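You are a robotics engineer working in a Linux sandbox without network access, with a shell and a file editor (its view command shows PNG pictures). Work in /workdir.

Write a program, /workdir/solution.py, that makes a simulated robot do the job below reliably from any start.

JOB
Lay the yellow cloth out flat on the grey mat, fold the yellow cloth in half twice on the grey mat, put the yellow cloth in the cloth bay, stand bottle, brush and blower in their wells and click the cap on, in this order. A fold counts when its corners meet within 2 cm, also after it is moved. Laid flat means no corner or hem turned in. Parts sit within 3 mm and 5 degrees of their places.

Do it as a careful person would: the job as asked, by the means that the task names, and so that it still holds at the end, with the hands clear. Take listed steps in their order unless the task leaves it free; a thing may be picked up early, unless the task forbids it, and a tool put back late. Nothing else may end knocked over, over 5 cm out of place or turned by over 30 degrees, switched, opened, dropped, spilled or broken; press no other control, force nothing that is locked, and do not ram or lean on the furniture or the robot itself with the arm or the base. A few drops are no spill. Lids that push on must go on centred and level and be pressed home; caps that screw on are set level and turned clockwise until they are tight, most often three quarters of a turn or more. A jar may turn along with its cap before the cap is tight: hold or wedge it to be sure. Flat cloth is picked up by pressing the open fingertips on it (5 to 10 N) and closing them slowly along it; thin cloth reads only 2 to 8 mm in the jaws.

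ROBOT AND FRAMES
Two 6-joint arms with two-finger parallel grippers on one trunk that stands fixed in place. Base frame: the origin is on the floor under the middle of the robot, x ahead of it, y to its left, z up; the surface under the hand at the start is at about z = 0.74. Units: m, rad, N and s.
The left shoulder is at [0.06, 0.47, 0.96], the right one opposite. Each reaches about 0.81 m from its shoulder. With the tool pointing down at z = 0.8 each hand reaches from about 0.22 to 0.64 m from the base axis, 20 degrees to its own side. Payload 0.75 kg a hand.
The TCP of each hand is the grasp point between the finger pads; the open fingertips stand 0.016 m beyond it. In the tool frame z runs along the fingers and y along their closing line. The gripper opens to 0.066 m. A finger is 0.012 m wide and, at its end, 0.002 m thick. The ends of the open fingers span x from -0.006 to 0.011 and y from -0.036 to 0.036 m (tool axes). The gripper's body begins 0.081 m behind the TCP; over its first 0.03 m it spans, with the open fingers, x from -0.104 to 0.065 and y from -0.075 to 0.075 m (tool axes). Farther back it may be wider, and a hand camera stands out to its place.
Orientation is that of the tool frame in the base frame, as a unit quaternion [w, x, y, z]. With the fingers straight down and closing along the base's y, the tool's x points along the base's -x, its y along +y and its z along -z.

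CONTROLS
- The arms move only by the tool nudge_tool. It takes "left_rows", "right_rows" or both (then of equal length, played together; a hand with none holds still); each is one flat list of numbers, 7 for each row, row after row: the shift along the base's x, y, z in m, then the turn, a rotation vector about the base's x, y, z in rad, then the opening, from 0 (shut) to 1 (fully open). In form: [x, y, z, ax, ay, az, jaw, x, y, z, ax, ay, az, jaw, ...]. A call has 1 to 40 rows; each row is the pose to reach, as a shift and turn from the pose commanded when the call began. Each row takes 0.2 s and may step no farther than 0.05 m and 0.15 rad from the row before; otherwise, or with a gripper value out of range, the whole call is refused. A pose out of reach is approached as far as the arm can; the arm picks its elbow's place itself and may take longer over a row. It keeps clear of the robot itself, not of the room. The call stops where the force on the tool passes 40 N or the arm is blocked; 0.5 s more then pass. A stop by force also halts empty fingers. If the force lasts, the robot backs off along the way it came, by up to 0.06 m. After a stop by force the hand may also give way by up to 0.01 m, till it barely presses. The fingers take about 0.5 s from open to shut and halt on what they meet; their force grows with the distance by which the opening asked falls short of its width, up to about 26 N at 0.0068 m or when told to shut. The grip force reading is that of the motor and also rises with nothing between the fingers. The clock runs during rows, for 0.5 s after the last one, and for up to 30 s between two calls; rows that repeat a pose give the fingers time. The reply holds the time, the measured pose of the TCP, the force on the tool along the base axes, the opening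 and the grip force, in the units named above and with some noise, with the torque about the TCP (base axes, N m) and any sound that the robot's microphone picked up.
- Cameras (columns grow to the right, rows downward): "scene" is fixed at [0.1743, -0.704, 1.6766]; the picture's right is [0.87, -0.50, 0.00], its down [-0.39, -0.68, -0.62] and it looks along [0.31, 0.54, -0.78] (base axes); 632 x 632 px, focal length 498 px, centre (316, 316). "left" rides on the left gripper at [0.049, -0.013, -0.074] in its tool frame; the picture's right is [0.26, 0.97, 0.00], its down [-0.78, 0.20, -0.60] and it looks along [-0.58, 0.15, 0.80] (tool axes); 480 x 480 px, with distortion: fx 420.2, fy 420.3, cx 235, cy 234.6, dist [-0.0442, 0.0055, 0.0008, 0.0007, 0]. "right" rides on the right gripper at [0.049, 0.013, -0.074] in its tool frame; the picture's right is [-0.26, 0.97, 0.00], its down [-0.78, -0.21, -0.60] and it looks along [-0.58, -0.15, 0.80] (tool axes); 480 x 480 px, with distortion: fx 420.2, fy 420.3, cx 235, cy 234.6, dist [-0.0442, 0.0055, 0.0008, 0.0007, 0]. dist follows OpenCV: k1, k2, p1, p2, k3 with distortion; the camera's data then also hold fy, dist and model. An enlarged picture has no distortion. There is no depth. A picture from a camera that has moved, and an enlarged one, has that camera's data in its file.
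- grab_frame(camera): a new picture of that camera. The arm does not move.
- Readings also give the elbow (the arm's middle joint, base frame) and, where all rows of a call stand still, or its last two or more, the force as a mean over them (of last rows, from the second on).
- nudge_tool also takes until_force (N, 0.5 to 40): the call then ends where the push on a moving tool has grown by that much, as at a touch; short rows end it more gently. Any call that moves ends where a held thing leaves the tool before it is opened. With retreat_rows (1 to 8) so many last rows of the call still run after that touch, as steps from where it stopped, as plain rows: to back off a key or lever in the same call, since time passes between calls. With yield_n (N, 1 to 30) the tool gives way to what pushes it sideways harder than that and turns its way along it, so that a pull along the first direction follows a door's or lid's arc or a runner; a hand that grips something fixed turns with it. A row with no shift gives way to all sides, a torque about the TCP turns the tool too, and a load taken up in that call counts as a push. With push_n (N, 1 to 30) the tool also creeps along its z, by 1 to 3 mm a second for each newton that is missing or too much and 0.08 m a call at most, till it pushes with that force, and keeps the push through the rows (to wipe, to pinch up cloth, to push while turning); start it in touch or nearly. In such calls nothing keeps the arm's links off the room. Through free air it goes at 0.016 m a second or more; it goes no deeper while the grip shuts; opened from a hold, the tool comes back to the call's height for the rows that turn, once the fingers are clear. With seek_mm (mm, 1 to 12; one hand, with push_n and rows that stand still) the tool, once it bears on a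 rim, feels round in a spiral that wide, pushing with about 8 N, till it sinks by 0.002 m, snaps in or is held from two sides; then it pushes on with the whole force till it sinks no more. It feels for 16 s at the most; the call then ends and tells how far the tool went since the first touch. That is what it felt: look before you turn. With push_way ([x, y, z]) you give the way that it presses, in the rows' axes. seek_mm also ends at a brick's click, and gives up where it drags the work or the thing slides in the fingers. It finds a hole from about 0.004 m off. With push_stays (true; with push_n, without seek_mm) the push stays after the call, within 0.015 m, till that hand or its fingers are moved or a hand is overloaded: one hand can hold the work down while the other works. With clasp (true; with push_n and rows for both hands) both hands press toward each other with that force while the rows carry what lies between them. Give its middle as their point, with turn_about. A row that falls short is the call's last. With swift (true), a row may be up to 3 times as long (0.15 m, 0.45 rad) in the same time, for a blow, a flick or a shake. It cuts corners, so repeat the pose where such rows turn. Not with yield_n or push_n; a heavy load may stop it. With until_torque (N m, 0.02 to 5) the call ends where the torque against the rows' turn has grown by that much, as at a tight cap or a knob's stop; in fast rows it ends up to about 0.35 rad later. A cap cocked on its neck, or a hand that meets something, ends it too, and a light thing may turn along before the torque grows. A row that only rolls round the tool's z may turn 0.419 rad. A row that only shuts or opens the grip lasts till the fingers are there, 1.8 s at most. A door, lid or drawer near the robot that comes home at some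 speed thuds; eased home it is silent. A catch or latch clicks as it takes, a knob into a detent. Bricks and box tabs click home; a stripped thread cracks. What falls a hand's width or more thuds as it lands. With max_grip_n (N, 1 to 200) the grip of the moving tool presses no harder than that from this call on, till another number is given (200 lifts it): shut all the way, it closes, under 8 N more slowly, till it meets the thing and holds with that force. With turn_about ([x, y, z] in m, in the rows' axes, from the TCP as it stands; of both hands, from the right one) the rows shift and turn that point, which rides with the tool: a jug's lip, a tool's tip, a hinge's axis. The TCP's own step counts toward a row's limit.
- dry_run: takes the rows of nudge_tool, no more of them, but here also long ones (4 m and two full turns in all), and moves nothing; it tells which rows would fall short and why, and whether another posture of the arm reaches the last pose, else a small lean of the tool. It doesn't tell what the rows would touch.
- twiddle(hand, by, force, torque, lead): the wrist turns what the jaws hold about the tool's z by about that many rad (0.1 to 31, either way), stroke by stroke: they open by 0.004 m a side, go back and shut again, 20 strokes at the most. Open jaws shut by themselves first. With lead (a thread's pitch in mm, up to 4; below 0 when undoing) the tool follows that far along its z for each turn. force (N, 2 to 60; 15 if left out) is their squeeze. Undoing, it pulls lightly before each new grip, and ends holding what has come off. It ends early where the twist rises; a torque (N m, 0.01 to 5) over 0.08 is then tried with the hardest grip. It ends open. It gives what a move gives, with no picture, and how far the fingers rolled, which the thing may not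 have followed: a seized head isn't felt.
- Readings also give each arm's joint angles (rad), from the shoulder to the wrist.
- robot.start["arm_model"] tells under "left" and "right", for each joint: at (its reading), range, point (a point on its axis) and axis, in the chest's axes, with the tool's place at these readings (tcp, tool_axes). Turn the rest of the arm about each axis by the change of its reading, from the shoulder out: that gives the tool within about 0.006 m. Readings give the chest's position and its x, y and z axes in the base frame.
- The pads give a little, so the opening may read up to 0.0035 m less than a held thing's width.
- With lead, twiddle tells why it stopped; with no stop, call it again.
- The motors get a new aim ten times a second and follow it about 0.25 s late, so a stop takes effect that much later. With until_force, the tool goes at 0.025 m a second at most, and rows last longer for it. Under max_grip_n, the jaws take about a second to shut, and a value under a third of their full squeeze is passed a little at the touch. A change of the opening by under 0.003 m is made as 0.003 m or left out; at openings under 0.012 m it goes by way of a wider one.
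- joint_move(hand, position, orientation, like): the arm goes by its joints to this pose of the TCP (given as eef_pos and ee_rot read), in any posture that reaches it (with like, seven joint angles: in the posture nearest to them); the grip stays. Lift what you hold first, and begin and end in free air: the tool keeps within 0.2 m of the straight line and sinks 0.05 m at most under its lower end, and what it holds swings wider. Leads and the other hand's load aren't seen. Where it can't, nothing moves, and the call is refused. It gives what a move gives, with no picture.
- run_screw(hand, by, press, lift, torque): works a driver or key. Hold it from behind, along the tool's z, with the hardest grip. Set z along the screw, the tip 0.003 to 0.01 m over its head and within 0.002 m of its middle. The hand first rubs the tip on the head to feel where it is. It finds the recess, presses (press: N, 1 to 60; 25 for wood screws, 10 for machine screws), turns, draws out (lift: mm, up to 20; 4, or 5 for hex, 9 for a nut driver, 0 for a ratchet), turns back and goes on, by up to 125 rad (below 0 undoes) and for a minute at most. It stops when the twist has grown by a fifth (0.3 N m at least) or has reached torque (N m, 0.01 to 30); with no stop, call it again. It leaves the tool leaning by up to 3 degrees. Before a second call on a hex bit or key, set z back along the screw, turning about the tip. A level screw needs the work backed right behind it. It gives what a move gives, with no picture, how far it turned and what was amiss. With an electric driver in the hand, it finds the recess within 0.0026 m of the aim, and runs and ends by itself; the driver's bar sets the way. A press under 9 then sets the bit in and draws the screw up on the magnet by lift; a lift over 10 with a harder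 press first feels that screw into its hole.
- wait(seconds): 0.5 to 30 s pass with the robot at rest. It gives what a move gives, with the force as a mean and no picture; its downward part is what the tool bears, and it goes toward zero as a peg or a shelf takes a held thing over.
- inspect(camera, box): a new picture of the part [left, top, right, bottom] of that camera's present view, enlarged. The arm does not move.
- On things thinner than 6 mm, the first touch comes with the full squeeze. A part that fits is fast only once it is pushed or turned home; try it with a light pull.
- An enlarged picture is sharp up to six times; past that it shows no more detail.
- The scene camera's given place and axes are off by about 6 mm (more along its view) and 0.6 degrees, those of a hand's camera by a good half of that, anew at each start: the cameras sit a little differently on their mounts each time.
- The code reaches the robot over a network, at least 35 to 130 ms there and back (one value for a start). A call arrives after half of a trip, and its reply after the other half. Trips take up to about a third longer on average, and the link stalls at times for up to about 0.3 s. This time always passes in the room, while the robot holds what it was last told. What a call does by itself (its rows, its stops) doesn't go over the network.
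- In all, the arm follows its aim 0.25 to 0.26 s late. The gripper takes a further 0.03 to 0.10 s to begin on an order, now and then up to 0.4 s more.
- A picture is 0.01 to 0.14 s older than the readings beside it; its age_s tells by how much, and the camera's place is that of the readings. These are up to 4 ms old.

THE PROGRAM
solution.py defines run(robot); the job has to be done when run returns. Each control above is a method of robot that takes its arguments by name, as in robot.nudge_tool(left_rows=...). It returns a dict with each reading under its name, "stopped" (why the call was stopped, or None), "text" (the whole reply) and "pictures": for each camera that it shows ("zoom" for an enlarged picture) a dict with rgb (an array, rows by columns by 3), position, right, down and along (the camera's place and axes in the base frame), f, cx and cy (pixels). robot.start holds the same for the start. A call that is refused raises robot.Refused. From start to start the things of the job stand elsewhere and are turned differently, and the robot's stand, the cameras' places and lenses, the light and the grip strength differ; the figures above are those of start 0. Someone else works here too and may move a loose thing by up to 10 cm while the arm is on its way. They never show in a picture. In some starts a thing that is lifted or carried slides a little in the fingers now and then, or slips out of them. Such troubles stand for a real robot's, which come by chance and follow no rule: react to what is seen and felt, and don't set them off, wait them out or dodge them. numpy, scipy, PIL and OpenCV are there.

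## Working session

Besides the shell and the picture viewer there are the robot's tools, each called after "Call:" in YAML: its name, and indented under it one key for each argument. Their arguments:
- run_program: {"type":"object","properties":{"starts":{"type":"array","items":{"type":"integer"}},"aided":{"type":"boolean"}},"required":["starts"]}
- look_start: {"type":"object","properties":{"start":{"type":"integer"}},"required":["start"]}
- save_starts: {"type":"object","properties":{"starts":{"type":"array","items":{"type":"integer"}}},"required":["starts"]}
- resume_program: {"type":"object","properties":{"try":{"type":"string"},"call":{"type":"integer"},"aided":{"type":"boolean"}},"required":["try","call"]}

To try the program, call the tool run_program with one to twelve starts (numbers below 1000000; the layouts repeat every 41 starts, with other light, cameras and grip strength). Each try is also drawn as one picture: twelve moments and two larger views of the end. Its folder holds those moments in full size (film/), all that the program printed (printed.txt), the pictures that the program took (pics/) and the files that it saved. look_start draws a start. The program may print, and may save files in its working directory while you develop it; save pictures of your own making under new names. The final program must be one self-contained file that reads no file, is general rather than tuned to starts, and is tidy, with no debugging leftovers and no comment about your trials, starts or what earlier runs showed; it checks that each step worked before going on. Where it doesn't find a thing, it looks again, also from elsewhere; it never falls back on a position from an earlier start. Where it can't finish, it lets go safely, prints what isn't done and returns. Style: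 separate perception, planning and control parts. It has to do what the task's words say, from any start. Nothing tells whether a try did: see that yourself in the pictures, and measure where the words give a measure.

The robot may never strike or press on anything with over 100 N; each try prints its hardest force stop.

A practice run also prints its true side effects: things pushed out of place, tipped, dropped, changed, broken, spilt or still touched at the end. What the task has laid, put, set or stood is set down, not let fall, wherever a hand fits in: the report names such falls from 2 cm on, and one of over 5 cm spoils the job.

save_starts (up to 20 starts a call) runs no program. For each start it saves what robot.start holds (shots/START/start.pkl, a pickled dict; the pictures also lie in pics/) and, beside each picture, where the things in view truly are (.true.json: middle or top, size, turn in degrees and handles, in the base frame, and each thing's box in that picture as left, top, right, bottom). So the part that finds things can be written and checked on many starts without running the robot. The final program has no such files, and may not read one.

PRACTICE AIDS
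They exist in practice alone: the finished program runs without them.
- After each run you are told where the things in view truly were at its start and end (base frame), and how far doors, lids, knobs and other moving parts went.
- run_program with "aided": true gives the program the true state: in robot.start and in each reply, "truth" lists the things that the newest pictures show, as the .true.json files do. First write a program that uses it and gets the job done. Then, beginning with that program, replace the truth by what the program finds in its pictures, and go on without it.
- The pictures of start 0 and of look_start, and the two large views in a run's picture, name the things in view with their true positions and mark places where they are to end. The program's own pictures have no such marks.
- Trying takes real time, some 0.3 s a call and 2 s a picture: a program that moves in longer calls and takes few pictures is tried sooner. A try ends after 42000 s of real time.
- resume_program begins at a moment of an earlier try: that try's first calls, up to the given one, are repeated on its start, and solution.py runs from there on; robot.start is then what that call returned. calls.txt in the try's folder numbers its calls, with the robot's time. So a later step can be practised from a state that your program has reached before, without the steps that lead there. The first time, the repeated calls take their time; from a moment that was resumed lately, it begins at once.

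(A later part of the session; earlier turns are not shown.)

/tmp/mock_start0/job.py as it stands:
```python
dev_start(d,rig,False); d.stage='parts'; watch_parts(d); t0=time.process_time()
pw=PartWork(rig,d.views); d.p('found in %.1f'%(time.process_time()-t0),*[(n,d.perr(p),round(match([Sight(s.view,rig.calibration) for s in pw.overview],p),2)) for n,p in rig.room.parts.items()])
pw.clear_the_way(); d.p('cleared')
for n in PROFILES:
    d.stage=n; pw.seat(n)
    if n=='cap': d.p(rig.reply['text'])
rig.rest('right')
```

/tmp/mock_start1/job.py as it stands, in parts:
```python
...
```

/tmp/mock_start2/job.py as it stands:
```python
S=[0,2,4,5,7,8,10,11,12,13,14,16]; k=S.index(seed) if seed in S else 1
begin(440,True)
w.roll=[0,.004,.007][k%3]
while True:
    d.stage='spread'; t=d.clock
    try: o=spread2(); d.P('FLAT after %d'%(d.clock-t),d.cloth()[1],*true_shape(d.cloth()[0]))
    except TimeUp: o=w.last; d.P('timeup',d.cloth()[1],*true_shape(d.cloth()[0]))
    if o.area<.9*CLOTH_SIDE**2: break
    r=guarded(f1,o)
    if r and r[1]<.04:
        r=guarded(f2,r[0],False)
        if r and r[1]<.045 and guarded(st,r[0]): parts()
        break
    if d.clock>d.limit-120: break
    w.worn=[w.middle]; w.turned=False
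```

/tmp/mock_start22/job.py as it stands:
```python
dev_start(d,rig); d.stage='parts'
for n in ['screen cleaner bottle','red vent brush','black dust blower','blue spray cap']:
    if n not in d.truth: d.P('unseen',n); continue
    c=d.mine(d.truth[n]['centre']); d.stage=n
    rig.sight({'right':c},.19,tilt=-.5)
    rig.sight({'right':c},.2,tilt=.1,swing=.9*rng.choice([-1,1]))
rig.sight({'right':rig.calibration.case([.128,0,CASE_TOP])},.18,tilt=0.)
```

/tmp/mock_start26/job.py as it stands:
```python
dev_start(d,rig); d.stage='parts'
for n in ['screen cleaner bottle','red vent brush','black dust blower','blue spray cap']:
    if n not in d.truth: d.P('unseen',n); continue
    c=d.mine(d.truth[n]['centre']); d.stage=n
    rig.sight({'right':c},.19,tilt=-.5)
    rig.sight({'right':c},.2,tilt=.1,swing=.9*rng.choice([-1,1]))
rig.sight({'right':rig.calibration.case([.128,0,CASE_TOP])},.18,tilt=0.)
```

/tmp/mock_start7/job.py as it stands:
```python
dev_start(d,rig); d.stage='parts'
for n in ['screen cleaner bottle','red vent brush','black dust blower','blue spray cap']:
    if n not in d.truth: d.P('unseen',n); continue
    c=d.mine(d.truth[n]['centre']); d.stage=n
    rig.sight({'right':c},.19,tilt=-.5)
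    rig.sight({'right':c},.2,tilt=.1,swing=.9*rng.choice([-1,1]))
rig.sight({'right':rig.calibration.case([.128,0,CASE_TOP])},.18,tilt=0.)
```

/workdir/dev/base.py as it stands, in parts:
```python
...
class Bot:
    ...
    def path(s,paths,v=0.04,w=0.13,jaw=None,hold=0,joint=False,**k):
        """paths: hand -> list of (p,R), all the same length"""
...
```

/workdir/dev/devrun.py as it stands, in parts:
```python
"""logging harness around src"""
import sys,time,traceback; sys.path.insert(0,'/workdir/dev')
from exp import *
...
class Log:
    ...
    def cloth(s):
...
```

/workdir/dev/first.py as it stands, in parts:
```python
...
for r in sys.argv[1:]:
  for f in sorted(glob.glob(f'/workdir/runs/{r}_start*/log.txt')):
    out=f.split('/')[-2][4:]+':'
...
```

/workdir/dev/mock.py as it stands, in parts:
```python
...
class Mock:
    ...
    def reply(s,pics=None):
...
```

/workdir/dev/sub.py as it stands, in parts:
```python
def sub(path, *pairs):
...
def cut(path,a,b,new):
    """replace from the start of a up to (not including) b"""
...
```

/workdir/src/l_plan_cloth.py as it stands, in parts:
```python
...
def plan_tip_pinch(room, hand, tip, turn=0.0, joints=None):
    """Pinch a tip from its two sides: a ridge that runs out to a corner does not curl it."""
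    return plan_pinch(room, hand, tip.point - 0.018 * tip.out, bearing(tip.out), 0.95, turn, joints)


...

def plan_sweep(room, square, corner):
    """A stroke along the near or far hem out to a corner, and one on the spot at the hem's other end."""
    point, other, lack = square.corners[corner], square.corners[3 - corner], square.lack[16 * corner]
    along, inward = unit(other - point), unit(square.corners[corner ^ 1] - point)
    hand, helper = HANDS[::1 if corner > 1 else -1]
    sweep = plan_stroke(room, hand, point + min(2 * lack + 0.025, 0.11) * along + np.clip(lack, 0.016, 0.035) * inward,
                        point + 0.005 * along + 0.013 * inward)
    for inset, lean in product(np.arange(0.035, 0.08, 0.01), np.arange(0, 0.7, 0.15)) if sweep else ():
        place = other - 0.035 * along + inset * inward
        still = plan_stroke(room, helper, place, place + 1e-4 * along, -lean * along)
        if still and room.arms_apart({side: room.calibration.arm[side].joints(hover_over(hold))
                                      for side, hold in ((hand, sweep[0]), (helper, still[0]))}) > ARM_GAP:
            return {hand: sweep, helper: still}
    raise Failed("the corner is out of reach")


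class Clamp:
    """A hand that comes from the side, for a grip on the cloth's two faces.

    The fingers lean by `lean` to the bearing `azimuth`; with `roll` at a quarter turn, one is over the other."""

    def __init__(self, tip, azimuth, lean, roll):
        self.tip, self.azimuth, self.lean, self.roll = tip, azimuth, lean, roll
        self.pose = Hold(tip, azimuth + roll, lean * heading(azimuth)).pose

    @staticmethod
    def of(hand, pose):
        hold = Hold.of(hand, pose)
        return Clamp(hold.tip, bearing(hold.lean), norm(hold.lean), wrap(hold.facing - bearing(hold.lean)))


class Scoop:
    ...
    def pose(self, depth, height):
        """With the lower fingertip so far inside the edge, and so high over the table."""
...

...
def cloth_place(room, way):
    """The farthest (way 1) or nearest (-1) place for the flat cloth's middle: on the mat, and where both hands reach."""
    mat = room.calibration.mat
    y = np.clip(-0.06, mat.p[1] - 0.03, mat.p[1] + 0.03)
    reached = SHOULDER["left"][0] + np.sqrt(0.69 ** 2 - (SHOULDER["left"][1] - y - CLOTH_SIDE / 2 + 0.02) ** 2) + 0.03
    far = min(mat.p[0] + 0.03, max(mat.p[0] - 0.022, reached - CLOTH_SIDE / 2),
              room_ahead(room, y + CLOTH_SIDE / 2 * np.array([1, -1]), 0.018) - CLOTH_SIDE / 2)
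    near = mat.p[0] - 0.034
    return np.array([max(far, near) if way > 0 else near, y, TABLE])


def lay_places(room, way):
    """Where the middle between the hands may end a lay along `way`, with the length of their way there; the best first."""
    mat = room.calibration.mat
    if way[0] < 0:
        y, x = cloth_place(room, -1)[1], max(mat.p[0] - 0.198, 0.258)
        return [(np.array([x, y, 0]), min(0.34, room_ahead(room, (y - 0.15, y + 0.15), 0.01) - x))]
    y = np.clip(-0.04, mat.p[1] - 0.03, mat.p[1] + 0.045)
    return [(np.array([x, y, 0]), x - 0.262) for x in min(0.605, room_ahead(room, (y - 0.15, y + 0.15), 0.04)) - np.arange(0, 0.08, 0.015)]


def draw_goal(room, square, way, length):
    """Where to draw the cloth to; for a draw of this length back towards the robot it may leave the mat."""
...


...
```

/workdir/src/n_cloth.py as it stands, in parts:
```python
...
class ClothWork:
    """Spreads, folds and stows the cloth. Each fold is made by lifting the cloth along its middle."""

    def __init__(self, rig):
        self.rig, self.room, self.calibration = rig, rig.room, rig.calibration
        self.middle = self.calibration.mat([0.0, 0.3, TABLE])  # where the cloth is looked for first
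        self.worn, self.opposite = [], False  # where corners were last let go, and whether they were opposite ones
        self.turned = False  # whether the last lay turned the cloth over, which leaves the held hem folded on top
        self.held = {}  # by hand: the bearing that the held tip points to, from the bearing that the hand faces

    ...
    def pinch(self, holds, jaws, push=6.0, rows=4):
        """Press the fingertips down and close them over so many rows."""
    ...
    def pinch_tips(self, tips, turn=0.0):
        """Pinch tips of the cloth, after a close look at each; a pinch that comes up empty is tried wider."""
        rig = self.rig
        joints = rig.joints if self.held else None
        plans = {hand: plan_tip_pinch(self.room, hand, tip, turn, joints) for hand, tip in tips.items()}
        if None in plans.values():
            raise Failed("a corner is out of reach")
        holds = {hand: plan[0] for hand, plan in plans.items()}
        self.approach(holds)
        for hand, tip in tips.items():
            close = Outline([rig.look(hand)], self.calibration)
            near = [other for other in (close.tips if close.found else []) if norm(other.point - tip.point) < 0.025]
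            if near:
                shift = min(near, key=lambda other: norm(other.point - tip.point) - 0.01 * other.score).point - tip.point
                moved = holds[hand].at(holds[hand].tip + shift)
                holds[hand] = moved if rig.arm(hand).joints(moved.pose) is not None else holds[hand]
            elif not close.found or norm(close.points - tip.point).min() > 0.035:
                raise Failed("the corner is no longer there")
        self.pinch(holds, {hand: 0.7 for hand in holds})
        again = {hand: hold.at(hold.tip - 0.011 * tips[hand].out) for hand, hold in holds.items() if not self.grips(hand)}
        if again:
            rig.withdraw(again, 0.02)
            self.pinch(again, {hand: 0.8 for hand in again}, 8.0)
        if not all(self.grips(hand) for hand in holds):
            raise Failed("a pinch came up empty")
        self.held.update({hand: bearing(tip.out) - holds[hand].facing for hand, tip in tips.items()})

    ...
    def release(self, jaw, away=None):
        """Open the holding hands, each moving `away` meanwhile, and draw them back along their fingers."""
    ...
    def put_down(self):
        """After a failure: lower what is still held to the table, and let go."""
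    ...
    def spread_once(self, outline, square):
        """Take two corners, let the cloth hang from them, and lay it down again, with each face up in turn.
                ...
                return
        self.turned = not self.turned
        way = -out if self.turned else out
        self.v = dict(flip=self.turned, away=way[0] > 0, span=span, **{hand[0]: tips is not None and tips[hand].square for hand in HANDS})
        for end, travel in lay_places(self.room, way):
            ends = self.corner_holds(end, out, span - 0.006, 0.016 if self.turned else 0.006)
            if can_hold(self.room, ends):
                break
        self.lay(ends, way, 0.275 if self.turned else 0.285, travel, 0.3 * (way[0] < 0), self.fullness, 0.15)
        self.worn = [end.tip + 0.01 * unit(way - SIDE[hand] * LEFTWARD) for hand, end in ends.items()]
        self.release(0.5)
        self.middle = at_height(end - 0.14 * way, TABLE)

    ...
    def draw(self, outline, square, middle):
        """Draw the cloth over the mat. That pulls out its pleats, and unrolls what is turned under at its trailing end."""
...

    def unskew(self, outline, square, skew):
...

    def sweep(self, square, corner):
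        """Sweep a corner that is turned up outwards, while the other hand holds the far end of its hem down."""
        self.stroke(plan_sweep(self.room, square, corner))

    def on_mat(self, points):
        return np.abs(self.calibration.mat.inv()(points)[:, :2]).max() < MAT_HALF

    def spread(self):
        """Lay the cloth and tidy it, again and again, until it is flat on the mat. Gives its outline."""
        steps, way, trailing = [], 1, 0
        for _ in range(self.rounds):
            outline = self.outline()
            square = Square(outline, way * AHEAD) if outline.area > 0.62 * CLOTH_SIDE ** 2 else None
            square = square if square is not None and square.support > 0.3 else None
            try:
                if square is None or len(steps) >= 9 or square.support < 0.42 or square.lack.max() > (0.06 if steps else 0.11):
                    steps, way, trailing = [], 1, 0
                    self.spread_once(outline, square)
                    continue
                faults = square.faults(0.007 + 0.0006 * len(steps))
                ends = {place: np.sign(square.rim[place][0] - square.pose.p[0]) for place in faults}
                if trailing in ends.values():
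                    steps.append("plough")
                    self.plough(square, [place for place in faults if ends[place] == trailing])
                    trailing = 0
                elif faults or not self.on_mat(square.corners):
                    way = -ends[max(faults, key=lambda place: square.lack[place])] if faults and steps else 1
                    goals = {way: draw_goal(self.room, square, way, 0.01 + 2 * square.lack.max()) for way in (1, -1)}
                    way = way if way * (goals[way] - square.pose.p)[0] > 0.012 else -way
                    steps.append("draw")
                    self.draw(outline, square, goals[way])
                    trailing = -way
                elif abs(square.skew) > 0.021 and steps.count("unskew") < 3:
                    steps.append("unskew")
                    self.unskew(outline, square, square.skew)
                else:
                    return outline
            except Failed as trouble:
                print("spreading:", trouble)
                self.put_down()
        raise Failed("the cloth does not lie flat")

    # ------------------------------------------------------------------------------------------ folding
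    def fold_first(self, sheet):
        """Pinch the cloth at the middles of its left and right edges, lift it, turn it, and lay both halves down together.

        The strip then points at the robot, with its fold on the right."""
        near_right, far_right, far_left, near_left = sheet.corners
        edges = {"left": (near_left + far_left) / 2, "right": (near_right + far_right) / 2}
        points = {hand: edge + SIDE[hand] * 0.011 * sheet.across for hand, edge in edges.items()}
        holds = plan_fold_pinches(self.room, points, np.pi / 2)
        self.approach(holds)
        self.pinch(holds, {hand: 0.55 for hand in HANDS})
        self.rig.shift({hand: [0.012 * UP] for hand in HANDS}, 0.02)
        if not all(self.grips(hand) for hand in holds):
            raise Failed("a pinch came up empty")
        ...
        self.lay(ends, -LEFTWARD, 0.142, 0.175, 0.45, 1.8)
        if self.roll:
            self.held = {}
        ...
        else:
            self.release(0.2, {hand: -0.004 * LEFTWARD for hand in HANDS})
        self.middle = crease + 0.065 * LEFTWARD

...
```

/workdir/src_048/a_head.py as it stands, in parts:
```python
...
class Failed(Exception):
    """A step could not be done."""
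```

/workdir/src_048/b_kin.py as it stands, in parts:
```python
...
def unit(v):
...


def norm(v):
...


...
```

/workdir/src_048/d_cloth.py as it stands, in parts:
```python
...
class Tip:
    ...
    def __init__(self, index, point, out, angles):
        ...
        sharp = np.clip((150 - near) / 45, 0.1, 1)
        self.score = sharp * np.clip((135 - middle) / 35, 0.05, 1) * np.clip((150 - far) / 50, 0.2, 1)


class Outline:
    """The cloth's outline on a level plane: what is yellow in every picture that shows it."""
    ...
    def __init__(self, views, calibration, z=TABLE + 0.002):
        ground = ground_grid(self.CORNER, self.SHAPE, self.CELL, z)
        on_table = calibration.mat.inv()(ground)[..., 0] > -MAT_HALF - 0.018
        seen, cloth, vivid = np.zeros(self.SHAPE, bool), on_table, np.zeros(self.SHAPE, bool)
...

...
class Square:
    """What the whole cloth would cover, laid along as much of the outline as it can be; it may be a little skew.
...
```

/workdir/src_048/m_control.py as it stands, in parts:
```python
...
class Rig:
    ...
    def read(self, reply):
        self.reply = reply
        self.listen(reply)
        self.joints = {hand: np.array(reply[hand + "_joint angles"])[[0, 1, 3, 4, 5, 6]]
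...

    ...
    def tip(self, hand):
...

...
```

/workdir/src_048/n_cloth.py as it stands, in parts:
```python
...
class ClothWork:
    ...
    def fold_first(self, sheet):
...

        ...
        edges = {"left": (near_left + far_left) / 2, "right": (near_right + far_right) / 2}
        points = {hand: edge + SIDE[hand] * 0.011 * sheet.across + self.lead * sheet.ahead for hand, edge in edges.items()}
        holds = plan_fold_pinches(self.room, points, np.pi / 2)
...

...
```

```bash
cd /workdir; rm -rf src_049; cp -r src src_049; cat > /tmp/e.py <<'E'
import sys; sys.path.insert(0,'/workdir/dev')
from sub import *
sub('src/d_cloth.py',
("-MAT_HALF - 0.018","-MAT_HALF - 0.022"),
("""np.clip((150 - far) / 50, 0.2, 1)
""","""np.clip((150 - far) / 50, 0.2, 1)
        self.depth = np.interp(middle, [50, 80], [0.014, 0.018])  # how far in it is pinched, and with what opening
        self.opening = np.clip(2 * self.depth * np.tan(min(angles[1], 2.0) / 2) + 0.016, 0.028, 0.046)
"""))
sub('src/l_plan_cloth.py',
("tip.point - 0.018 * tip.out","tip.point - tip.depth * tip.out"),
("    y = np.clip(-0.06, mat.p[1] - 0.03, mat.p[1] + 0.03)\n","    y = mat.p[1] + np.clip(0.35 * (-0.055 - mat.p[1]), -0.03, 0.03)\n"),
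("max(mat.p[0] - 0.198, 0.258)","max(mat.p[0] - 0.185, 0.258)"))
cut('src/l_plan_cloth.py',"def plan_sweep(","class Clamp:","")
sub('src/m_control.py',("        self.reply = reply\n","        self.reply, self.clock = reply, reply[\"clock\"]\n"))
sub('src/n_cloth.py',
('"""Spreads, folds and stows the cloth. Each fold is made by lifting the cloth along its middle."""','"""Spreads, folds and stows the cloth."""'),
("""        self.held = {}  # by hand""","""        self.missed = LEVEL  # where a close look last failed to show a tip
        self.held = {}  # by hand"""),
("""            elif not close.found or norm(close.points - tip.point).min() > 0.035:
                raise Failed("the corner is no longer there")
        self.pinch(holds, {hand: 0.7 for hand in holds})
""","""            elif (not close.found or norm(close.points - tip.point).min() > 0.035) and norm(tip.point - self.missed) > 0.02:
                self.missed = tip.point
                raise Failed("the corner is no longer there")
        self.pinch(holds, {hand: tip.opening / JAW_SPAN for hand, tip in tips.items()})
"""),
("self.pinch(again, {hand: 0.8 for hand in again}, 8.0)","self.pinch(again, {hand: tips[hand].opening / JAW_SPAN + 0.12 for hand in again}, 8.0)"),
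("travel, 0.3 * (way[0] < 0), self.fullness, 0.15)","travel, 0.3 * (way[0] < 0), 1.25, 0.15)"),
("edge + SIDE[hand] * 0.011 * sheet.across for","edge + SIDE[hand] * 0.011 * sheet.across + self.lead * sheet.ahead for"))
cut('src/n_cloth.py',"    def sweep(","    # ------------------------------------------------------------------------------------------ folding",'''    def on_mat(self, points):
        return np.abs(self.calibration.mat.inv()(points)[:, :2]).max() < MAT_HALF + 0.002

    def spread(self, deadline):
        """Lay the cloth and tidy it, again and again, until it is flat on the mat. Gives its outline."""
        draws, unskews, way, laid_skew = 0, 0, 1, None
        while self.rig.clock < deadline:
            outline = self.outline()
            trusted = -unit(np.mean(self.worn, 0) - outline.centre) if self.worn and not draws else way * AHEAD
            square = Square(outline, trusted) if outline.area > 0.62 * CLOTH_SIDE ** 2 else None
            square = square if square is not None and square.support > 0.3 else None
            faults = square.faults(0.008 + 0.0007 * draws) if square else []
            try:
                if (square is None or self.turned or square.support < 0.42 or square.lack.max() > (0.07, 0.05, 0.035, 0.02, 0)[min(draws, 4)] and faults):
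                    draws, unskews, way, laid_skew = 0, 0, 1, None
                    self.spread_once(outline, square)
                    continue
                laid_skew = square.skew if laid_skew is None else laid_skew
                excess = square.skew + np.clip(0.8 * laid_skew, -0.0175, 0.0175)  # some of the skew comes back in folding
                if faults or (not draws and square.lack.max() > 0.006) or (draws < 6 and not self.on_mat(square.corners)):
                    worst = square.rim[max(faults, key=lambda place: square.lack[place])] if faults and draws else LEVEL
                    goals = {way: draw_goal(self.room, square, way, 0.01 + 2 * square.lack.max()) for way in (1, -1)}
                    way = 1 if worst[0] < square.pose.p[0] else -1
                    way = way if way * (goals[way] - square.pose.p)[0] > 0.012 else -way
                    draws += 1
                    self.draw(outline, square, goals[way])
                elif abs(excess) > 0.016 and unskews < 2:
                    unskews += 1
                    self.unskew(outline, square, excess + 0.019 * np.sign(excess))
                else:
                    return outline
            except Failed as trouble:
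                print("spreading:", trouble)
                self.put_down()
        raise Failed("the cloth does not lie flat")

''')
cut('src/n_cloth.py',"        if self.roll:","        self.middle = crease + 0.065","        self.release(0.2, {hand: -0.004 * LEFTWARD for hand in HANDS})\n")
E
python /tmp/e.py; python dev/story.py 049_2 049_5 049_7 049_10 049_13 | cut -c1-190
```

```text
== 049_2
 72: A0.23 pinch l0@29/3.9
 102: A0.30 pinch r0@36/2.3
 124: A0.42 pinch r0@37/0.8 l3@25/2.7 str 250 => lay FLIP
 167: A0.58 pinch l3@29/3.1 r2@23/8.6 str 197 => lay
 212: A0.79 sk-6.9 z[1,1,5,10] sup0.55 q2.7 [103,52,2,2] {0:103,16:52} T[137,54,50,37] pinch l2@19/3.1 r1@20/2.7 => lay FLIP
 258: A0.81 sk-5.2 z[1,18,9,1] sup0.60 q1.2 [6,29,89,22] {16:29,32:89,48:22} T[3,61,114,22] => sweep 3 ([[347, -123, 741], [583, -202, 757], [619, 91, 749], [432, 176, 741]], 0.77)
 277: A0.80 sk-7.9 z[1,17,9,1] sup0.51 q-1.0 [5,37,91,5] {16:37,32:91} T[5,69,113,3] pinch l3@19/2.3 r0@21/2.7 => lay
 314: A0.95 sk-0.9 z[4,6,8,5] sup0.74 q-2.3 [11,2,5,18] {0:11,48:18,57:12} T[6,5,6,13] => draw [53, -3]
 336: A0.98 sk-0.3 z[3,6,6,2] sup0.92 q-0.8 [6,0,3,7] {} T[6,5,5,5] => unskew -2.9
 357: A0.99 sk1.0 z[5,6,5,2] sup0.97 q1.0 [3,3,4,8] {} T[4,3,5,5] => draw [-26, -8]
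 374: A1.00 sk0.2 z[5,6,5,1] sup0.96 q0.0 [1,1,0,2] {} T[4,3,3,1] => draw [35, -4]
 396: A1.00 sk0.2 z[4,6,5,1] sup0.95 q0.2 [2,1,2,3] {} T[3,3,4,2] pinch l3@19/2.3 r0@22/3.1 => lay FLIP
 429: A0.92 sk3.8 z[1,15,23,1] sup0.76 q-0.5 [4,32,7,6] {16:32,24:29} T[4,75,43,3] !!spreading: the corner is no longer there
 438: A0.92 sk3.8 z[1,15,23,1] sup0.75 q-0.2 [4,33,14,6] {16:33,32:14,24:28} T[4,74,43,3] !!spreading: the corner is no longer there
 447: A0.92 sk3.8 z[1,15,23,1] pinch l3@113/2.3 r0@84/2.7
 492: A0.55
 565: A0.29 pinch r1@127/7.4
 595: A0.26
== 049_5
 117: A0.23 pinch l0@36/2.0
 147: A0.30 pinch r0@30/1.7
 167: A0.38 pinch r0@30/1.7 l3@19/2.7 str 257 => lay FLIP
 218: A0.84 sk-15.7 z[1,5,10,1] sup0.58 q-1.0 [17,32,65,5] {0:17,16:32,32:65} T[11,35,164,2] => sweep 0 ([[676, -228, 745], [366, -234, 741], [388, 57, 741], [538, 23, 751]], 0.79)
 238: A0.82 sk-12.3 z[1,5,11,1] sup0.42 q1.0 [11,37,85,18] {0:11,16:37,32:85,48:18} T[7,38,170,19] pinch l2@25/2.7 r1@25/3.1 => lay
 276: A0.96 sk0.4 z[1,5,1,14] sup0.76 q-1.2 [9,5,5,21] {0:9,48:21} T[5,7,3,12] => sweep 3 ([[558, -230, 745], [245, -194, 741], [266, 107, 748], [577, 82, 741]], 0.97)
 298: A0.96 sk-1.7 z[1,5,1,8] sup0.85 q-1.2 [19,3,6,5] {0:19} T[15,7,4,1] => sweep 0 ([[554, -247, 745], [240, -247, 740], [238, 56, 744], [552, 66, 741]], 0.97)
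 317: A0.92 sk0.7 z[0,5,1,4] sup0.75 q-0.5 [22,3,6,29] {0:22,48:29} T[5,6,4,11] pinch l3@7/8.2 r0@20/2.4 => lay FLIP
 357: A0.91 sk0.3 z[5,11,4,-17] sup0.75 q-1.5 [14,1,3,45] {0:14,48:45} T[6,6,2,10] pinch l2@7/2.7 r1@1/3.4 => lay
 397: A0.98 sk1.0 z[1,1,1,13] sup0.85 q-0.3 [4,10,9,10] {16:10,48:10,21:9} T[3,14,7,5] => draw [-30, -15]
 420: A0.99 sk0.6 z[1,1,1,14] sup0.88 q-0.3 [4,8,5,9] {} T[3,6,4,6] => draw [45, -4]
 441: A1.00 sk1.0 z[1,2,3,13] pinch l2@143/2.4 r1@142/2.4
 477: A0.49 !!FAILED f2 a clamp came up empty ['f2', 'fold_second', 'take_
== 049_7
 69: A0.28 pinch l0@32/1.5
 95: A0.40 pinch r0@29/1.5
 120: A0.43 pinch r0@28/1.5 l3@7/7.6 str 231 => lay FLIP
 156: A0.80 sk-10.9 z[1,40,5,1] sup0.48 q-2.2 [52,26,33,4] {0:52,16:26,32:33,5:54,26:32} T[63,78,76,2] pinch l2@26/2.9 r1@23/2.9 => lay
 194: A0.73 sk0.3 z[1,1,24,18] sup0.44 q3.0 [94,62,19,8] {0:94,16:62,32:19} T[92,91,20,4] pinch l2@32/2.5 r3@31/0.8 !!spreading: the cloth slipped out
 238: A0.41 pinch l2@39/4.2
 266: A0.32 pinch r2@24/1.9
 293: A0.29 pinch r2@23/1.9 l0@17/3.4 str 363 => lay FLIP
 334: A0.34 pinch l1@64/6.3 r2@8/4.4 str 294 => lay FLIP
 379: A0.51 pinch l0@31/3.8 r3@7/2.1 str 206 => lay
 428: A0.86 sk-8.5 z[3,1,30,9] sup0.48 q2.8 [5,25,85,17] {16:25,32:85,48:17} T[2,35,143,23] => sweep 1 ([[683, 31, 748], [393, 105, 749], [304, -183, 741], [587, -228, 746]], 0.93)
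 450: A0.95 sk7.5 z[2,12,5,9] !!FAILED f1 the cloth is out of reach ['f1', 'fold_first', 'pl
== 049_10
 73: A0.22 pinch l0@32/2.7
 102: A0.42 pinch r0@32/2.7
 125: A0.48 pinch r0@33/1.9 l3@21/2.7 str 254 => lay FLIP
 168: A0.77 sk-10.6 z[1,32,6,1] sup0.37 q-6.8 [84,77,15,8] {0:84,16:77,32:15} T[119,131,15,5] pinch r2@24/2.7
 202: A0.35 pinch r2@24/2.7 l0@20/2.7 str 352 => lay (opposite)
 238: A0.35 pinch l0@12/3.0 r1@110/4.9 str 326 => lay FLIP
 291: A0.28 !!STOP stopped in row 2 (right hand): the force on the tool pa pinch r2@26/2.7
 319: A0.36 pinch r2@24/2.7 l0@25/2.7 str 357 => lay (opposite)
 354: A0.40 pinch l0@23/3.4 r1@37/2.7 str 292 => lay FLIP
 399: A0.76 sk-17.0 z[2,4,1,32] sup0.53 q2.5 [105,2,40,42] {0:105,32:40,48:42} T[139,4,56,52] pinch l3@18/2.7 r2@14/2.7 => lay
 438: A0.89 sk-10.0 z[7,1,9,1] sup0.59 q0.0 [20,19,52,2] {0:20,16:19,32:52,21:23} T[18,19,74,4] => draw [-101, -43]
 459: A0.97 sk-9.1 z[9,1,9,1] pinch l3@118/2.3 r1@135/2.3
 497: A0.48
 567: A0.25
== 049_13
 74: A0.21 pinch l0@20/3.1
 105: A0.33 pinch r0@17/2.7
 129: A0.40 pinch r0@20/2.4 l3@22/2.7 str 275 => lay FLIP
 174: A0.90 sk-6.4 z[1,41,34,1] sup0.70 q-3.3 [23,7,3,5] {0:23,20:32} T[36,42,39,5] => sweep 0 ([[634, -230, 781], [382, -266, 741], [311, 5, 741], [573, 54, 773]], 0.88)
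 195: A0.90 sk-3.6 z[1,41,33,1] sup0.70 q0.7 [40,3,4,32] {0:40,48:32} T[58,16,24,30] => sweep 3 ([[630, -228, 781], [383, -267, 741], [307, 14, 741], [572, 55, 773]], 0.89)
 218: A0.91 sk-3.9 z[1,41,33,1] sup0.62 q0.8 [42,7,1,28] {0:42,48:28} T[61,18,22,28] pinch l2@24/2.7 r1@8/3.1 !!STOP stopped in row 4 (right hand): the held thing left the  !!spreading: the 
 254: A0.73 sk-12.4 z[1,38,33,17] sup0.49 q1.2 [23,0,116,4] {0:23,32:116} T[39,36,139,8] pinch l2@26/2.4 r1@4/2.7 => lay FLIP
 289: A0.89 sk0.8 z[1,2,25,1] sup0.70 q0.8 [5,26,29,4] {16:26,32:29,25:40} T[5,68,86,2] pinch l3@18/6.8 r0@25/2.0 => lay
 326: A0.95 sk7.2 z[10,18,3,2] sup0.72 q0.2 [8,13,1,30] {16:13,48:30} T[4,31,5,28] => sweep 3 ([[239, -198, 741], [531, -201, 758], [568, 92, 743], [258, 110, 746]], 0.97)
 348: A0.94 sk3.2 z[1,18,3,6] sup0.72 q0.3 [30,13,3,8] {0:30,16:13} T[8,32,5,1] => sweep 0 ([[233, -245, 728], [523, -216, 758], [539, 77, 743], [235, 59, 722]], 0.94)
 368: A0.88 sk6.0 z[-12,18,3,-19] sup0.70 q1.7 [38,16,3,39] {0:38,16:16,48:39,56:38} T[5,29,4,12] pinch l2@9/2.7 r1@23/2.4 => lay FLIP
 403: A0.90 sk-0.1 z[-3,7,5,23] sup0.71 q-1.5 [18,0,5,43] {0:18,48:43} T[6,5,5,13] !!STOP stopped in row 1 (right hand): the held thing left the  pinch l3@12/2.0 r0@11/2.4 => lay
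 444: A0.97 sk-1.1 z[1,1,18,16] pinch l3@132/2.4 r1@139/2.0
 482: A0.49
 557: A0.27 pinch r2@129/2.7
 590: A0.27
```

```bash
cd /workdir/runs; grep -H "f1 .*top-bottom\|\] f2 \|st max" 047_*/log.txt 048_*/log.txt 049_*/log.txt | sed 's/\/log.txt//; s/_start/_/' | cut -c1-210
```

```text
047_17:[190 339] f1 lead 0.0 top-bottom far/near [-18, 5, 17] [-5, 11, 4] sheet [319, 166, 319, 150] 11 [2, 4, 2, 6] 190
047_17:[233 403] f2 (0.0, 0.0, 0.02) max 27 near-far [-1, 12, 3] sheet [154, 182, 155, 151] 16 [6, 12, 2, 9] 233
047_17:[251 435] st max 26 [53, 89, 758] outline [92, 97]
047_21:[279 486] f1 lead -0.003 top-bottom far/near [16, 9, 12] [16, -3, 2] sheet [318, 160, 318, 153] 12 [3, 2, 1, 12] 279
047_21:[324 548] f2 (0.0, 0.0, 0.02) max 33 near-far [-8, 23, 10] sheet [162, 185, 159, 156] 16 [3, 21, 5, 1] 324
047_21:[341 576] st max 31 [58, 96, 766] outline [89, 98]
047_23:[290 474] f1 lead 0.0 top-bottom far/near [-24, -10, 2] [-4, 10, 18] sheet [317, 164, 318, 141] 15 [5, 3, 21, 12] 290
047_23:[334 536] f2 (0.0, 0.0, 0.02) max 47 near-far [6, 29, 5] sheet [159, 192, 160, 160] 14 [3, 5, 17, 5] 334
047_25:[286 491] f1 lead -0.003 top-bottom far/near [17, 8, 9] [10, 5, 7] sheet [311, 167, 329, 139] 9 [9, 6, 3, 10] 286
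047_25:[330 554] f2 (0.0, 0.0, 0.02) max 36 near-far [20, 7, 12] sheet [165, 184, 170, 154] 19 [5, 21, 7, 3] 330
047_25:[347 584] st max 42 [53, 89, 762] outline [95, 95]
047_27:[176 360] f1 lead 0.0 top-bottom far/near [-14, 18, 4] [-11, 0, 13] sheet [320, 166, 322, 140] 9 [11, 6, 8, 6] 176
047_27:[220 426] f2 (0.0, 0.0, 0.02) max 36 near-far [-8, 19, 8] sheet [162, 175, 152, 155] 15 [4, 18, 1, 4] 220
047_27:[239 460] st max 33 [57, 82, 757] outline [94, 96]
047_3:[127 242] f1 lead 0.0 top-bottom far/near [-15, 14, 6] [-9, 7, 3] sheet [322, 165, 320, 137] 12 [4, 1, 3, 2] 127
047_3:[171 308] f2 (0.0, 0.0, 0.02) max 47 near-far [-14, 27, 3] sheet [161, 200, 156, 150] 20 [2, 13, 13, 8] 171
047_39:[201 354] f1 lead 0.0 top-bottom far/near [-9, 10, 9] [-8, 10, 8] sheet [319, 168, 315, 149] 11 [3, 1, 3, 7] 201
047_39:[245 417] f2 (0.0, 0.0, 0.02) max 22 near-far [-3, 15, 1] sheet [165, 179, 154, 151] 16 [1, 13, 4, 4] 245
047_39:[262 447] st max 17 [66, 86, 755] outline [85, 91]
047_9:[175 311] f1 lead 0.0 top-bottom far/near [-12, 10, 7] [-9, 11, 4] sheet [324, 165, 317, 148] 4 [1, 6, 2, 1] 175
047_9:[219 381] f2 (0.0, 0.0, 0.02) max 24 near-far [-3, 9, 8] sheet [163, 185, 153, 150] 14 [0, 13, 6, 0] 219
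047_9:[235 409] st max 33 [54, 87, 757] outline [91, 95]
048_0:[209 393] f1 lead -0.0055 top-bottom far/near [2, 24, 12] [-4, 33, 7] sheet [309, 145, 330, 141] 8 [4, 3, 2, 4] 209
048_10:[125 234] f1 lead -0.0055 top-bottom far/near [-7, 7, 9] [2, -16, 0] sheet [324, 162, 320, 133] 13 [4, 2, 1, 2] 125
048_12:[178 340] f1 lead -0.0055 top-bottom far/near [6, -13, 0] [-1, 9, 5] sheet [314, 170, 322, 142] 8 [3, 12, 11, 4] 178
048_13:[186 333] f1 lead -0.0055 top-bottom far/near [-2, 9, 9] [3, 32, 2] sheet [325, 159, 314, 159] 9 [7, 2, 2, 3] 186
048_13:[240 412] f2 (-0.004, -0.003, 0.014) max 91 near-far [-40, -14, 2] sheet [162, 180, 148, 161] 12 [1, 1, 1, 2] 240
048_14:[266 439] f1 lead -0.0055 top-bottom far/near [34, -12, 0] [-13, 21, 1] sheet [326, 162, 315, 153] 15 [5, 4, 20, 2] 266
048_14:[320 513] f2 (-0.004, -0.003, 0.008) max 108 near-far [-21, 7, 2] sheet [160, 171, 159, 166] 12 [3, 16, 0, 7] 320
048_16:[264 458] f1 lead -0.0055 top-bottom far/near [1, 16, 2] [5, -6, 8] sheet [315, 171, 315, 143] 8 [9, 11, 6, 8] 264
048_16:[318 530] f2 (-0.004, -0.003, 0.014) max 29 near-far [-8, 16, 5] sheet [157, 176, 156, 158] 12 [2, 16, 4, 7] 318
048_16:[332 558] st max 24 [57, 81, 758] outline [96, 98]
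048_2:[230 390] f1 lead -0.0055 top-bottom far/near [-3, 34, 4] [-6, 15, 3] sheet [319, 150, 329, 154] 14 [6, 3, 11, 5] 230
049_0:[271 492] f1 roll 0 top-bottom far/near [3, 2, 3] [8, -20, 21] sheet [318, 168, 322, 142] 7 [10, 5, 2, 3] 271
049_0:[324 563] f2 (-0.003, -0.003, 0.014) {'back': 0, 'slack': 40, 'apart': 123} max 175 near-far [2, -94, -1] sheet [176, 193, 133, 151] 36 [0, 4, 1, 3] 324
049_10:[258 497] f1 roll 0 top-bottom far/near [-27, -16, 3] [34, -8, 1] sheet [332, 149, 312, 147] 14 [7, 2, 3, 9] 258
049_10:[311 567] f2 (-0.003, -0.003, 0.014) {'back': 0, 'slack': 36, 'apart': 132} max 50 near-far [20, -14, 13] sheet [168, 163, 141, 150] 19 [3, 4, 1, 1] 311
049_12:[219 436] f1 roll 0.007 top-bottom far/near [6, -2, 8] [15, -2, 11] sheet [315, 168, 324, 139] 11 [3, 10, 5, 9] 219
049_12:[273 513] f2 (-0.003, -0.003, 0.014) {'back': 24, 'slack': 41, 'apart': 121} max 171 near-far [-33, -84, 8] sheet [163, 168, 161, 157] 19 [3, 4, 11, 5] 273
049_13:[267 482] f1 roll 0 top-bottom far/near [5, -1, 0] [11, 1, 26] sheet [321, 156, 313, 145] 11 [6, 1, 2, 11] 267
049_13:[320 557] f2 (-0.003, -0.003, 0.014) {'back': 0, 'slack': 36, 'apart': 125} max 26 near-far [8, -13, 11] sheet [163, 164, 160, 156] 10 [1, 4, 4, 4] 320
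049_13:[339 590] st max 52 [47, 85, 765] outline [98, 96]
049_2:[274 492] f1 roll 0.004 top-bottom far/near [0, 32, 9] [3, 31, 13] sheet [322, 173, 311, 161] 12 [4, 3, 2, 13] 274
049_2:[328 565] f2 (-0.003, -0.003, 0.014) {'back': 36, 'slack': 19, 'apart': 123} max 41 near-far [-10, 10, 2] sheet [165, 174, 156, 170] 12 [1, 5, 6, 3] 328
049_2:[347 595] st max 45 [68, 81, 760] outline [89, 102]
049_4:[258 486] f1 roll 0.007 top-bottom far/near [-7, 56, 3] [-3, 45, 9] sheet [323, 183, 313, 160] 14 [6, 18, 3, 1] 258
049_5:[269 477] f1 roll 0 top-bottom far/near [4, -12, 3] [-6, 10, 5] sheet [322, 158, 320, 142] 13 [4, 1, 2, 5] 269
049_8:[282 505] f1 roll 0.007 top-bottom far/near [18, -18, 3] [-24, -13, 1] sheet [325, 156, 321, 143] 10 [6, 3, 7, 13] 282
049_8:[335 576] f2 (-0.003, -0.003, 0.014) {'back': 0, 'slack': 37, 'apart': 116} max 49 near-far [15, -13, 10] sheet [161, 196, 167, 155] 15 [1, 16, 20, 5] 335
```

```bash
cd /workdir/runs; for n in $(ls | cut -c1-3 | sort -u); do d=$(ls -d ${n}_* | head -1); c=$(ls -d ${n}_* | wc -l); echo "$n x$c $(wc -l < $d/job.py 2>/dev/null) $(grep -v '^ *$' $d/job.py 2>/dev/null | grep -m1 '#\|\"\"\"' | cut -c1-130) | $(grep -o 'def [a-z_0-9]*' $d/job.py 2>/dev/null | cut -c5- | tr '\n' ' ' | cut -c1-80)"; done 2>/dev/null; ls /workdir /workdir/queue | head -70
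```

```text
004 x1   | 
005 x3   | 
006 x2   | 
007 x1   | 
008 x1   | 
009 x4   | 
010 x6   | 
011 x1   | 
012 x1   | 
013 x1   | 
014 x1   | 
015 x1   | 
016 x1   | 
017 x1   | 
018 x1   | 
019 x12   | 
020 x12   | 
021 x1 1  | 
022 x1 1  | 
023 x1 1  | 
024 x1 5  | 
025 x1 1  | 
026 x1 1  | 
027 x1 1  | 
028 x1 1  | 
029 x12 18  | lim 
030 x1 4  | 
031 x1 5  | 
032 x1 3  | 
033 x1 3  | 
034 x1 4  | 
035 x1 4  | 
036 x1 4  | 
037 x1 7  | 
038 x1 7  | 
039 x1 11  | show  
040 x1 6  |  
041 x1 9  | show  
042 x1 10  | show  
043 x1 10  | show  
044 x12 7  | 
045 x12 7  | 
046 x12 6  | 
047 x12 15  | 
048 x12 17  | 
049 x12 15  | 
/workdir:
dev
pics
queue
runs
shots
solution.py
src
src_048
src_049
start0

/workdir/queue:
all.py
```

```bash
cd /workdir/runs; for n in 021 022 023 024 025 026 027 028 030 031 032 033 034 035 036 037 038 039 040 041 042 043; do d=$(ls -d ${n}_* | head -1); echo "== $d: $(cat $d/job.py | tr '\n' ';' | cut -c1-260)"; grep -v "^real\|queue\|^None" $d/printed.txt | cut -c1-170 | tail -4; done 2>/dev/null | cut -c1-300 | head -120
```

```text
== 021_start2: begin(2); o=f1(); o=f2(o); st(o);
[103] ERR [('job.py', 1), ('jobs.py', 5)] KeyError('middle')
== 022_start2: begin(2); w.v2.update(inset=(.018,.012),jaw=(1.,.8)); w.v3.update(low=0); o=f1(); o=f2(o); st(o);
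[103] ERR [('job.py', 1), ('jobs.py', 5)] KeyError('middle')
== 023_start2: begin(2); o=f1(); o=f2(o); st(o);
[148] f1 [12, 14] 26
[188] f2 27 [[10, -10, 1], [-2, 12, 2], [-13, 4, 1], [5, -6, 1]] 41
[219] st 45 [[9, -12, 13], [2, -5, 15], [-16, 25, 13], [4, -8, 13]] [59, 42, 754]
== 024_start2: begin(2); C=d.cloth()[0]; across=unit(np.cross(UP,at_height(C[0]+C[1]-C[2]-C[3],0))); mid=at_height(C.mean(0),TABLE);for k,(off,lean,speed,push) in enumerate([(.06,.95,.05,3),(-.05,.95,.2,8),(0,1.08,.1,5)]):;    C=d.cloth()[0]; mid=at_height(C.mean(0),TABLE); 
[148] ERR [('job.py', 4), ('jobs.py', 26), ('jobs.py', 24)] TypeError("'NoneType' object is not subscriptable")
== 025_start2: begin(2); ste(f2e());
[178] edge left 0.002 [-1, -1, -3] corners moved [[-3, 1, 0], [-7, 2, -1], [22, 12, -2], [9, 5, 0]]
[199] f2 201 [[53, -79, 1], [28, 69, 3], [-60, 88, 1], [-22, -78, 5]] 33
[211] edge right 0.0027 [-1, 0, -5] corners moved [[-8, 13, 0], [0, 0, 0], [0, 0, 0], [-11, 4, 1]]
[227] st 246 [[8, -123, 19], [74, -34, 46], [-27, 120, 1], [-55, 38, 11]] [38, 115, 759]
== 026_start2: begin(2); hem_trial(lean=.25);
[176] off -4 down [1, -1, 3] [-11.13  13.31   8.63] 0.47
[184] closed 0.0023 [0, -3, 1] corners moved [[-5, 2, 0], [-9, 3, -1], [7, 3, -3], [5, 2, 0]]
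[186] up 0.0023 [[-10, -6, 0], [-21, -1, 1], [12, -2, 5], [1, -3, 1]]
== 027_start2: begin(2); hem_trial(lean=.6,jaw=.7,sweep=.02,pin=.5);
[174] off -4 down [3, -2, 2] [-6.69  8.14  7.7 ] 0.63
[179] closed 0.0031 [1, -3, 1] corners moved [[-4, 3, 0], [-8, 4, -1], [10, 7, -3], [8, 5, 0]]
[181] up 0.0031 [[-17, 3, 0], [-23, 5, 0], [22, 10, 2], [18, 10, 0]]
== 028_start2: begin(2); w.held={'right':0.}; edge_take('left',np.array([.464,-.012,TABLE]),unit([-.08,-1,0])); ste(lay2(),jaw=.7,lean=.4,sweep=.005,pin=1);
[194] laid 92 [[64, -90, 1], [21, 44, 1], [-58, 98, 1], [-27, -52, 4]]
[201] f2 225 [[79, -80, 1], [14, 40, 1], [-59, 98, 1], [-33, -57, 5]] 20
[217] closed right 0.0059 corners moved [[13, 13, 7], [0, 4, 0], [-1, 1, 0], [4, 9, -4]]
[231] st 176 [[55, -64, 25], [50, 49, 40], [-47, 78, 9], [-58, -63, 13]] [43, 55, 762]
== 030_start2: begin(2); w.v2.update(lead=.002,rows=5); o=f2(); sh=Sheet(o); U,V=sh.ahead,sh.across; d.P('stack',*stack(U,V),d.n);for deep in (0.002,.008):;    C=d.cloth()[0]; goal=((C@U).min()-deep)*U+((C@V).min()-deep)*V;    vjog('left',goal,unit(U+V));
[188] f2 62 [[20, -19, 2], [5, 2, 4], [-26, 22, 1], [2, -5, 1]] 22
[188] stack max 62 u [2, -25, 19, 5] v [-5, 23, -20, 2] z [1, 1, 2, 4] at [528, -6] 22
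[188] ERR [('job.py', 4), ('jobs.py', 23)] TypeError('cannot unpack non-iterable NoneType object')
== 031_start2: begin(2); U,V=AHEAD,LEFTWARD; d.P('stack',*stack(U,V)); D=unit(U+V);C=d.cloth()[0]; m=C.mean(0); L=unit(U-V); mid=m+L*(((C-m)@L).max()+((C-m)@L).min())/2;gather(mid-.008*D,D);C=d.cloth()[0]; m=C.mean(0); mid=m+L*(((C-m)@L).max()+((C-m)@L).min())/2+D*(((C-m)@D)
[199]  shut 0.007 max 18 u [2, 1, -5, 2] v [0, 1, -5, 5] z [0, 1, 3, 17] at [528, 0]
[202]  left max 57 u [18, -8, 4, -13] v [-7, 16, -3, -6] z [1, 1, 3, 49] at [522, -6]
[212]  pushed right 10 max 40 u [12, 2, -16, 2] v [-12, 1, 16, -4] z [1, 1, 1, 1] at [512, -19]
[214]  left max 40 u [12, -16, 1, 2] v [-12, 17, -6, 0] z [1, 1, 2, 3] at [512, -20]
== 032_start2: begin(2); C=d.cloth()[0]; d.P(r3(C));rub(C[1]+[-.025,-.025,0],np.array([0,.018,0]),3.);rub(C[2]+[.025,-.025,0],np.array([-.018,0,0]),0,z=.002);
[148] [[626, -43, 741], [617, -33, 745], [307, -11, 749], [309, -20, 741]]
[148] ERR [('job.py', 2), ('jobs.py', 64), ('jobs.py', 43)] ValueError('min() iterable argument is empty')
== 033_start2: begin(2); C=d.cloth()[0]; d.P(r3(C));rub(C[1]+[-.025,-.025,0],np.array([0,.018,0]),3.);rub(C[2]+[.025,-.025,0],np.array([-.018,0,0]),0,z=.002);
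[159]  left [[-4, 14, 0], [-4, 13, 0], [0, -2, 0], [1, -2, 0]] [[626, -23, 741], [617, -14, 744], [310, -12, 749], [313, -21, 741]]
[169]  down right [334, -34, 746] [[0, 0, 0], [0, 0, 0], [0, 0, 0], [0, 0, 0]]
[170]  rubbed [-20, -1, -3] [[-10, 5, 1], [-11, 4, 0], [-15, -4, 2], [-16, -1, 0]]
[172]  left [[-11, 5, 1], [-11, 5, 0], [-16, -2, 0], [-16, -2, 0]] [[615, -18, 742], [606, -9, 744], [294, -14, 749], [297, -23, 741]]
== 034_start2: begin(2); d.P(r3(d.cloth()[0])); F,N=named(); way=unit(at_height(N['left']+N['right']-F['left']-F['right'],0));last,out2,show=classic(F,N,way);plough({h:last[h].at(last[h].tip-.012*out2[h]) for h in HANDS},out2,show);w.middle=d.cloth()[0].mean(0)+.08*AHEAD; w.
[103] [[314, -284, 741], [618, -252, 743], [599, 52, 752], [291, 29, 744]]
[103] ERR [('job.py', 2), ('jobs.py', 103), ('jobs.py', 93)] Failed('hook out of reach')
== 035_start2: begin(2); d.P(r3(d.cloth()[0])); F,N=named(); way=unit(at_height(N['left']+N['right']-F['left']-F['right'],0));last,out2,show=classic(F,N,way);plough({h:last[h].at(last[h].tip-.012*out2[h]) for h in HANDS},out2,show);w.middle=d.cloth()[0].mean(0)+.08*AHEAD; w.
[127]  opened [('l', [-43, -19, -1]), ('r', [-41, -5, 7])] target moved [[0, 3], [-2, 3]] [0.0398, 0.0398]
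[128]  lifted [('l', [-63, -14, 12]), ('r', [-50, -3, 8])] target moved [[-1, 3], [-3, 3]] [0.0398, 0.0394]
[137]  ploughed [('l', [-59, -4, 5]), ('r', [-35, -5, 11])] target moved [[1, 0], [2, 2]] [0.0659, 0.0659]
[138]  left [('l', [-62, -4, 7]), ('r', [-37, -4, 10])] target moved [[1, 1], [-2, 2]] [0.0655, 0.0659]
== 036_start2: begin(2); C=d.cloth()[0];P={'right':C[0]+[-.04,-.035,0],'left':C[3]+[.04,-.035,0]};drag2(P,{'right':[.555,.04,0],'left':[.555-norm(P['right']-P['left']),.04,0]});w.middle=np.array([.44,0,TABLE]); o=w.outline(distance=.38); d.P(r3(d.cloth()[0]),r3(Sheet(o).corn
[172] [[591, 32, 741], [583, 43, 745], [277, 98, 749], [278, 88, 741]] [[274, -47, 740], [572, -102, 740], [589, 49, 740], [273, 103, 740]] 14
== 037_start2: begin(2); sh,far,near,show=strip_state(); show('start'); way=-sh.ahead; inward={'left':-sh.across,'right':sh.across};K=d.cloth()[0]; C={'left':at_height(K[far[0]],TABLE),'right':sh.corners[1]};tents({h:C[h]+.026*way+.008*inward[h] for h in HANDS},way,inward); 
[176] start far [[316, -45, 1], [307, -35, 5]] near [[1, -5, 1], [-1, 5, 9]] at [281, 93] max 321 [0.0659, 0.0659]
[176] ERR [('job.py', 3), ('jobs.py', 151)] StopIteration()
== 038_start2: begin(2); sh,far,near,show=strip_state(); show('start'); way=-sh.ahead; inward={'left':-sh.across,'right':sh.across};K=d.cloth()[0]; C={'left':at_height(K[far[0]],TABLE),'right':sh.corners[1]};tents({h:C[h]+.026*way+.008*inward[h] for h in HANDS},way,inward); 
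[215]  scoop short by [[-1, -1, 0], [-3, 4, -4]]
[216] scooped far [[307, -78, 1], [296, -74, 2]] near [[1, -4, 1], [-1, 4, 9]] at [285, 96] max 319 [0.0, 0.0051]
[218] lifted far [[311, -69, 2], [301, -63, 4]] near [[0, -4, 1], [0, 4, 9]] at [285, 96] max 320 [0.0, 0.0027]
[218] 37
== 039_start2: begin(2); K=d.cloth()[0]; o=w.outline(distance=.38); sh=Sheet(o);far=np.array([0,1]); near=np.array([3,2]);def show(what):;    K=d.cloth()[0]; m=K[near].mean(0)*[1,1,0]+[0,0,TABLE]; R=np.array([sh.ahead,sh.across,UP]).T;    d.P(what,'far',r3((K[far]-m)@R),'nea
[176] picks [(0.8, -1.14), (0.8, 1.5)]
[191] hooked far [[281, -65, 1], [279, -55, 8]] near [[1, -4, 1], [-1, 4, 9]] at [287, 90] max 290 [0.0023, 0.002]
[192] lifted far [[276, -64, 1], [274, -55, 8]] near [[1, -4, 1], [-1, 4, 9]] at [287, 90] max 285 [0.0023, 0.0023]
[192] ERR [('job.py', 10), ('jobs.py', 195), ('n_cloth.py', 97), ('m_control.py', 120)] Failed('a pose is out of reach')
== 040_start2: begin(2); sh,far,near,show=strip_state(); show('strip'); K0=d.cloth()[0]; d.P(r3(sh.corners));C={'left':sh.corners[3],'right':sh.corners[0]};def T():;    s=at_height(d.cloth()[0][far[0]]-K0[far[0]],0); return {'left':sh.corners[2]+s,'right':sh.corners[1]+s};fa
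[188]  scoop right short by [2, 1, -7]
[190] both far [[315, -16, 1], [306, -7, 5]] near [[4, -2, 6], [-4, 2, 17]] at [309, -15] max 320 [0.0023, 0.009]
[190] ends [None, [0.1, 0.85, 0.0]]
[190] ERR [('job.py', 5), ('jobs.py', 107)] TypeError("'NoneType' object is not subscriptable")
== 041_start2: begin(2); K0=d.cloth()[0]; far=np.array([0,1]); near=np.array([3,2]); w.held={h:0. for h in HANDS};class sh: ahead=unit([317,-19,0]); across=np.cross(UP,ahead);def show(what):;    K=d.cloth()[0]; m=K[far].mean(0)*[1,1,0]+[0,0,TABLE]; R=np.array([sh.ahead,sh.ac
[202] down far [[1, -7, 1], [-1, 7, 6]] near [[-26, -4, 23], [-28, 24, 21]] at [602, -40] max 47 [0.0023, 0.0]
[204] opened far [[1, -7, 1], [-1, 7, 4]] near [[-30, -3, 22], [-20, 19, 15]] at [602, -39] max 38 [0.0097, 0.0101]
[205] out far [[2, -6, 1], [-2, 6, 4]] near [[-34, 0, 21], [-21, 16, 4]] at [598, -23] max 41 [0.0097, 0.0101]
[216] end far [[2, -6, 1], [-2, 6, 4]] near [[-34, 4, 19], [-20, 16, 2]] at [597, -31] max 41 [0.0655, 0.0659]
== 042_start2: begin(2); K0=d.cloth()[0]; far=np.array([0,1]); near=np.array([3,2]); w.held={'left':0.};class sh: ahead=unit([317,-19,0]); across=np.cross(UP,ahead);def show(what):;    K=d.cloth()[0]; m=K[far].mean(0)*[1,1,0]+[0,0,TABLE]; R=np.array([sh.ahead,sh.across,UP]).
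[201] down far [[3, -6, 1], [-3, 6, 4]] near [[-18, -10, 32], [-10, 10, 20]] at [582, -8] max 37 [0.0023, 0.0]
[202] opened far [[3, -6, 1], [-3, 6, 4]] near [[-16, -9, 30], [-4, 9, 19]] at [582, -9] max 35 [0.0195, 0.0195]
[204] out far [[2, -6, 1], [-2, 6, 3]] near [[-13, -6, 22], [4, 4, 1]] at [583, -8] max 28 [0.0195, 0.0195]
[214] end far [[2, -6, 1], [-2, 6, 3]] near [[-13, -6, 22], [4, 4, 1]] at [582, -15] max 28 [0.0655, 0.0659]
== 043_start2: begin(2); K0=d.cloth()[0]; far=np.array([0,1]); near=np.array([3,2]); w.held={'left':0.};class sh: ahead=unit([317,-19,0]); across=np.cross(UP,ahead);def show(what):;    K=d.cloth()[0]; m=K[far].mean(0)*[1,1,0]+[0,0,TABLE]; R=np.array([sh.ahead,sh.across,UP]).
[203] down far [[5, -4, 1], [-5, 4, 4]] near [[-12, -14, 33], [-7, 7, 24]] at [553, -2] max 38 [0.0023, 0.0023]
[205] opened far [[5, -6, 1], [-5, 6, 5]] near [[-4, -5, 22], [6, 8, 1]] at [561, -12] max 27 [0.0199, 0.0203]
[206] out far [[5, -5, 1], [-5, 5, 5]] near [[-5, -6, 22], [6, 8, 1]] at [562, -13] max 27 [0.0199, 0.0203]
[216] end far [[5, -5, 1], [-5, 5, 5]] near [[-5, -6, 22], [6, 8, 1]] at [561, -20] max 27 [0.0659, 0.0659]
```

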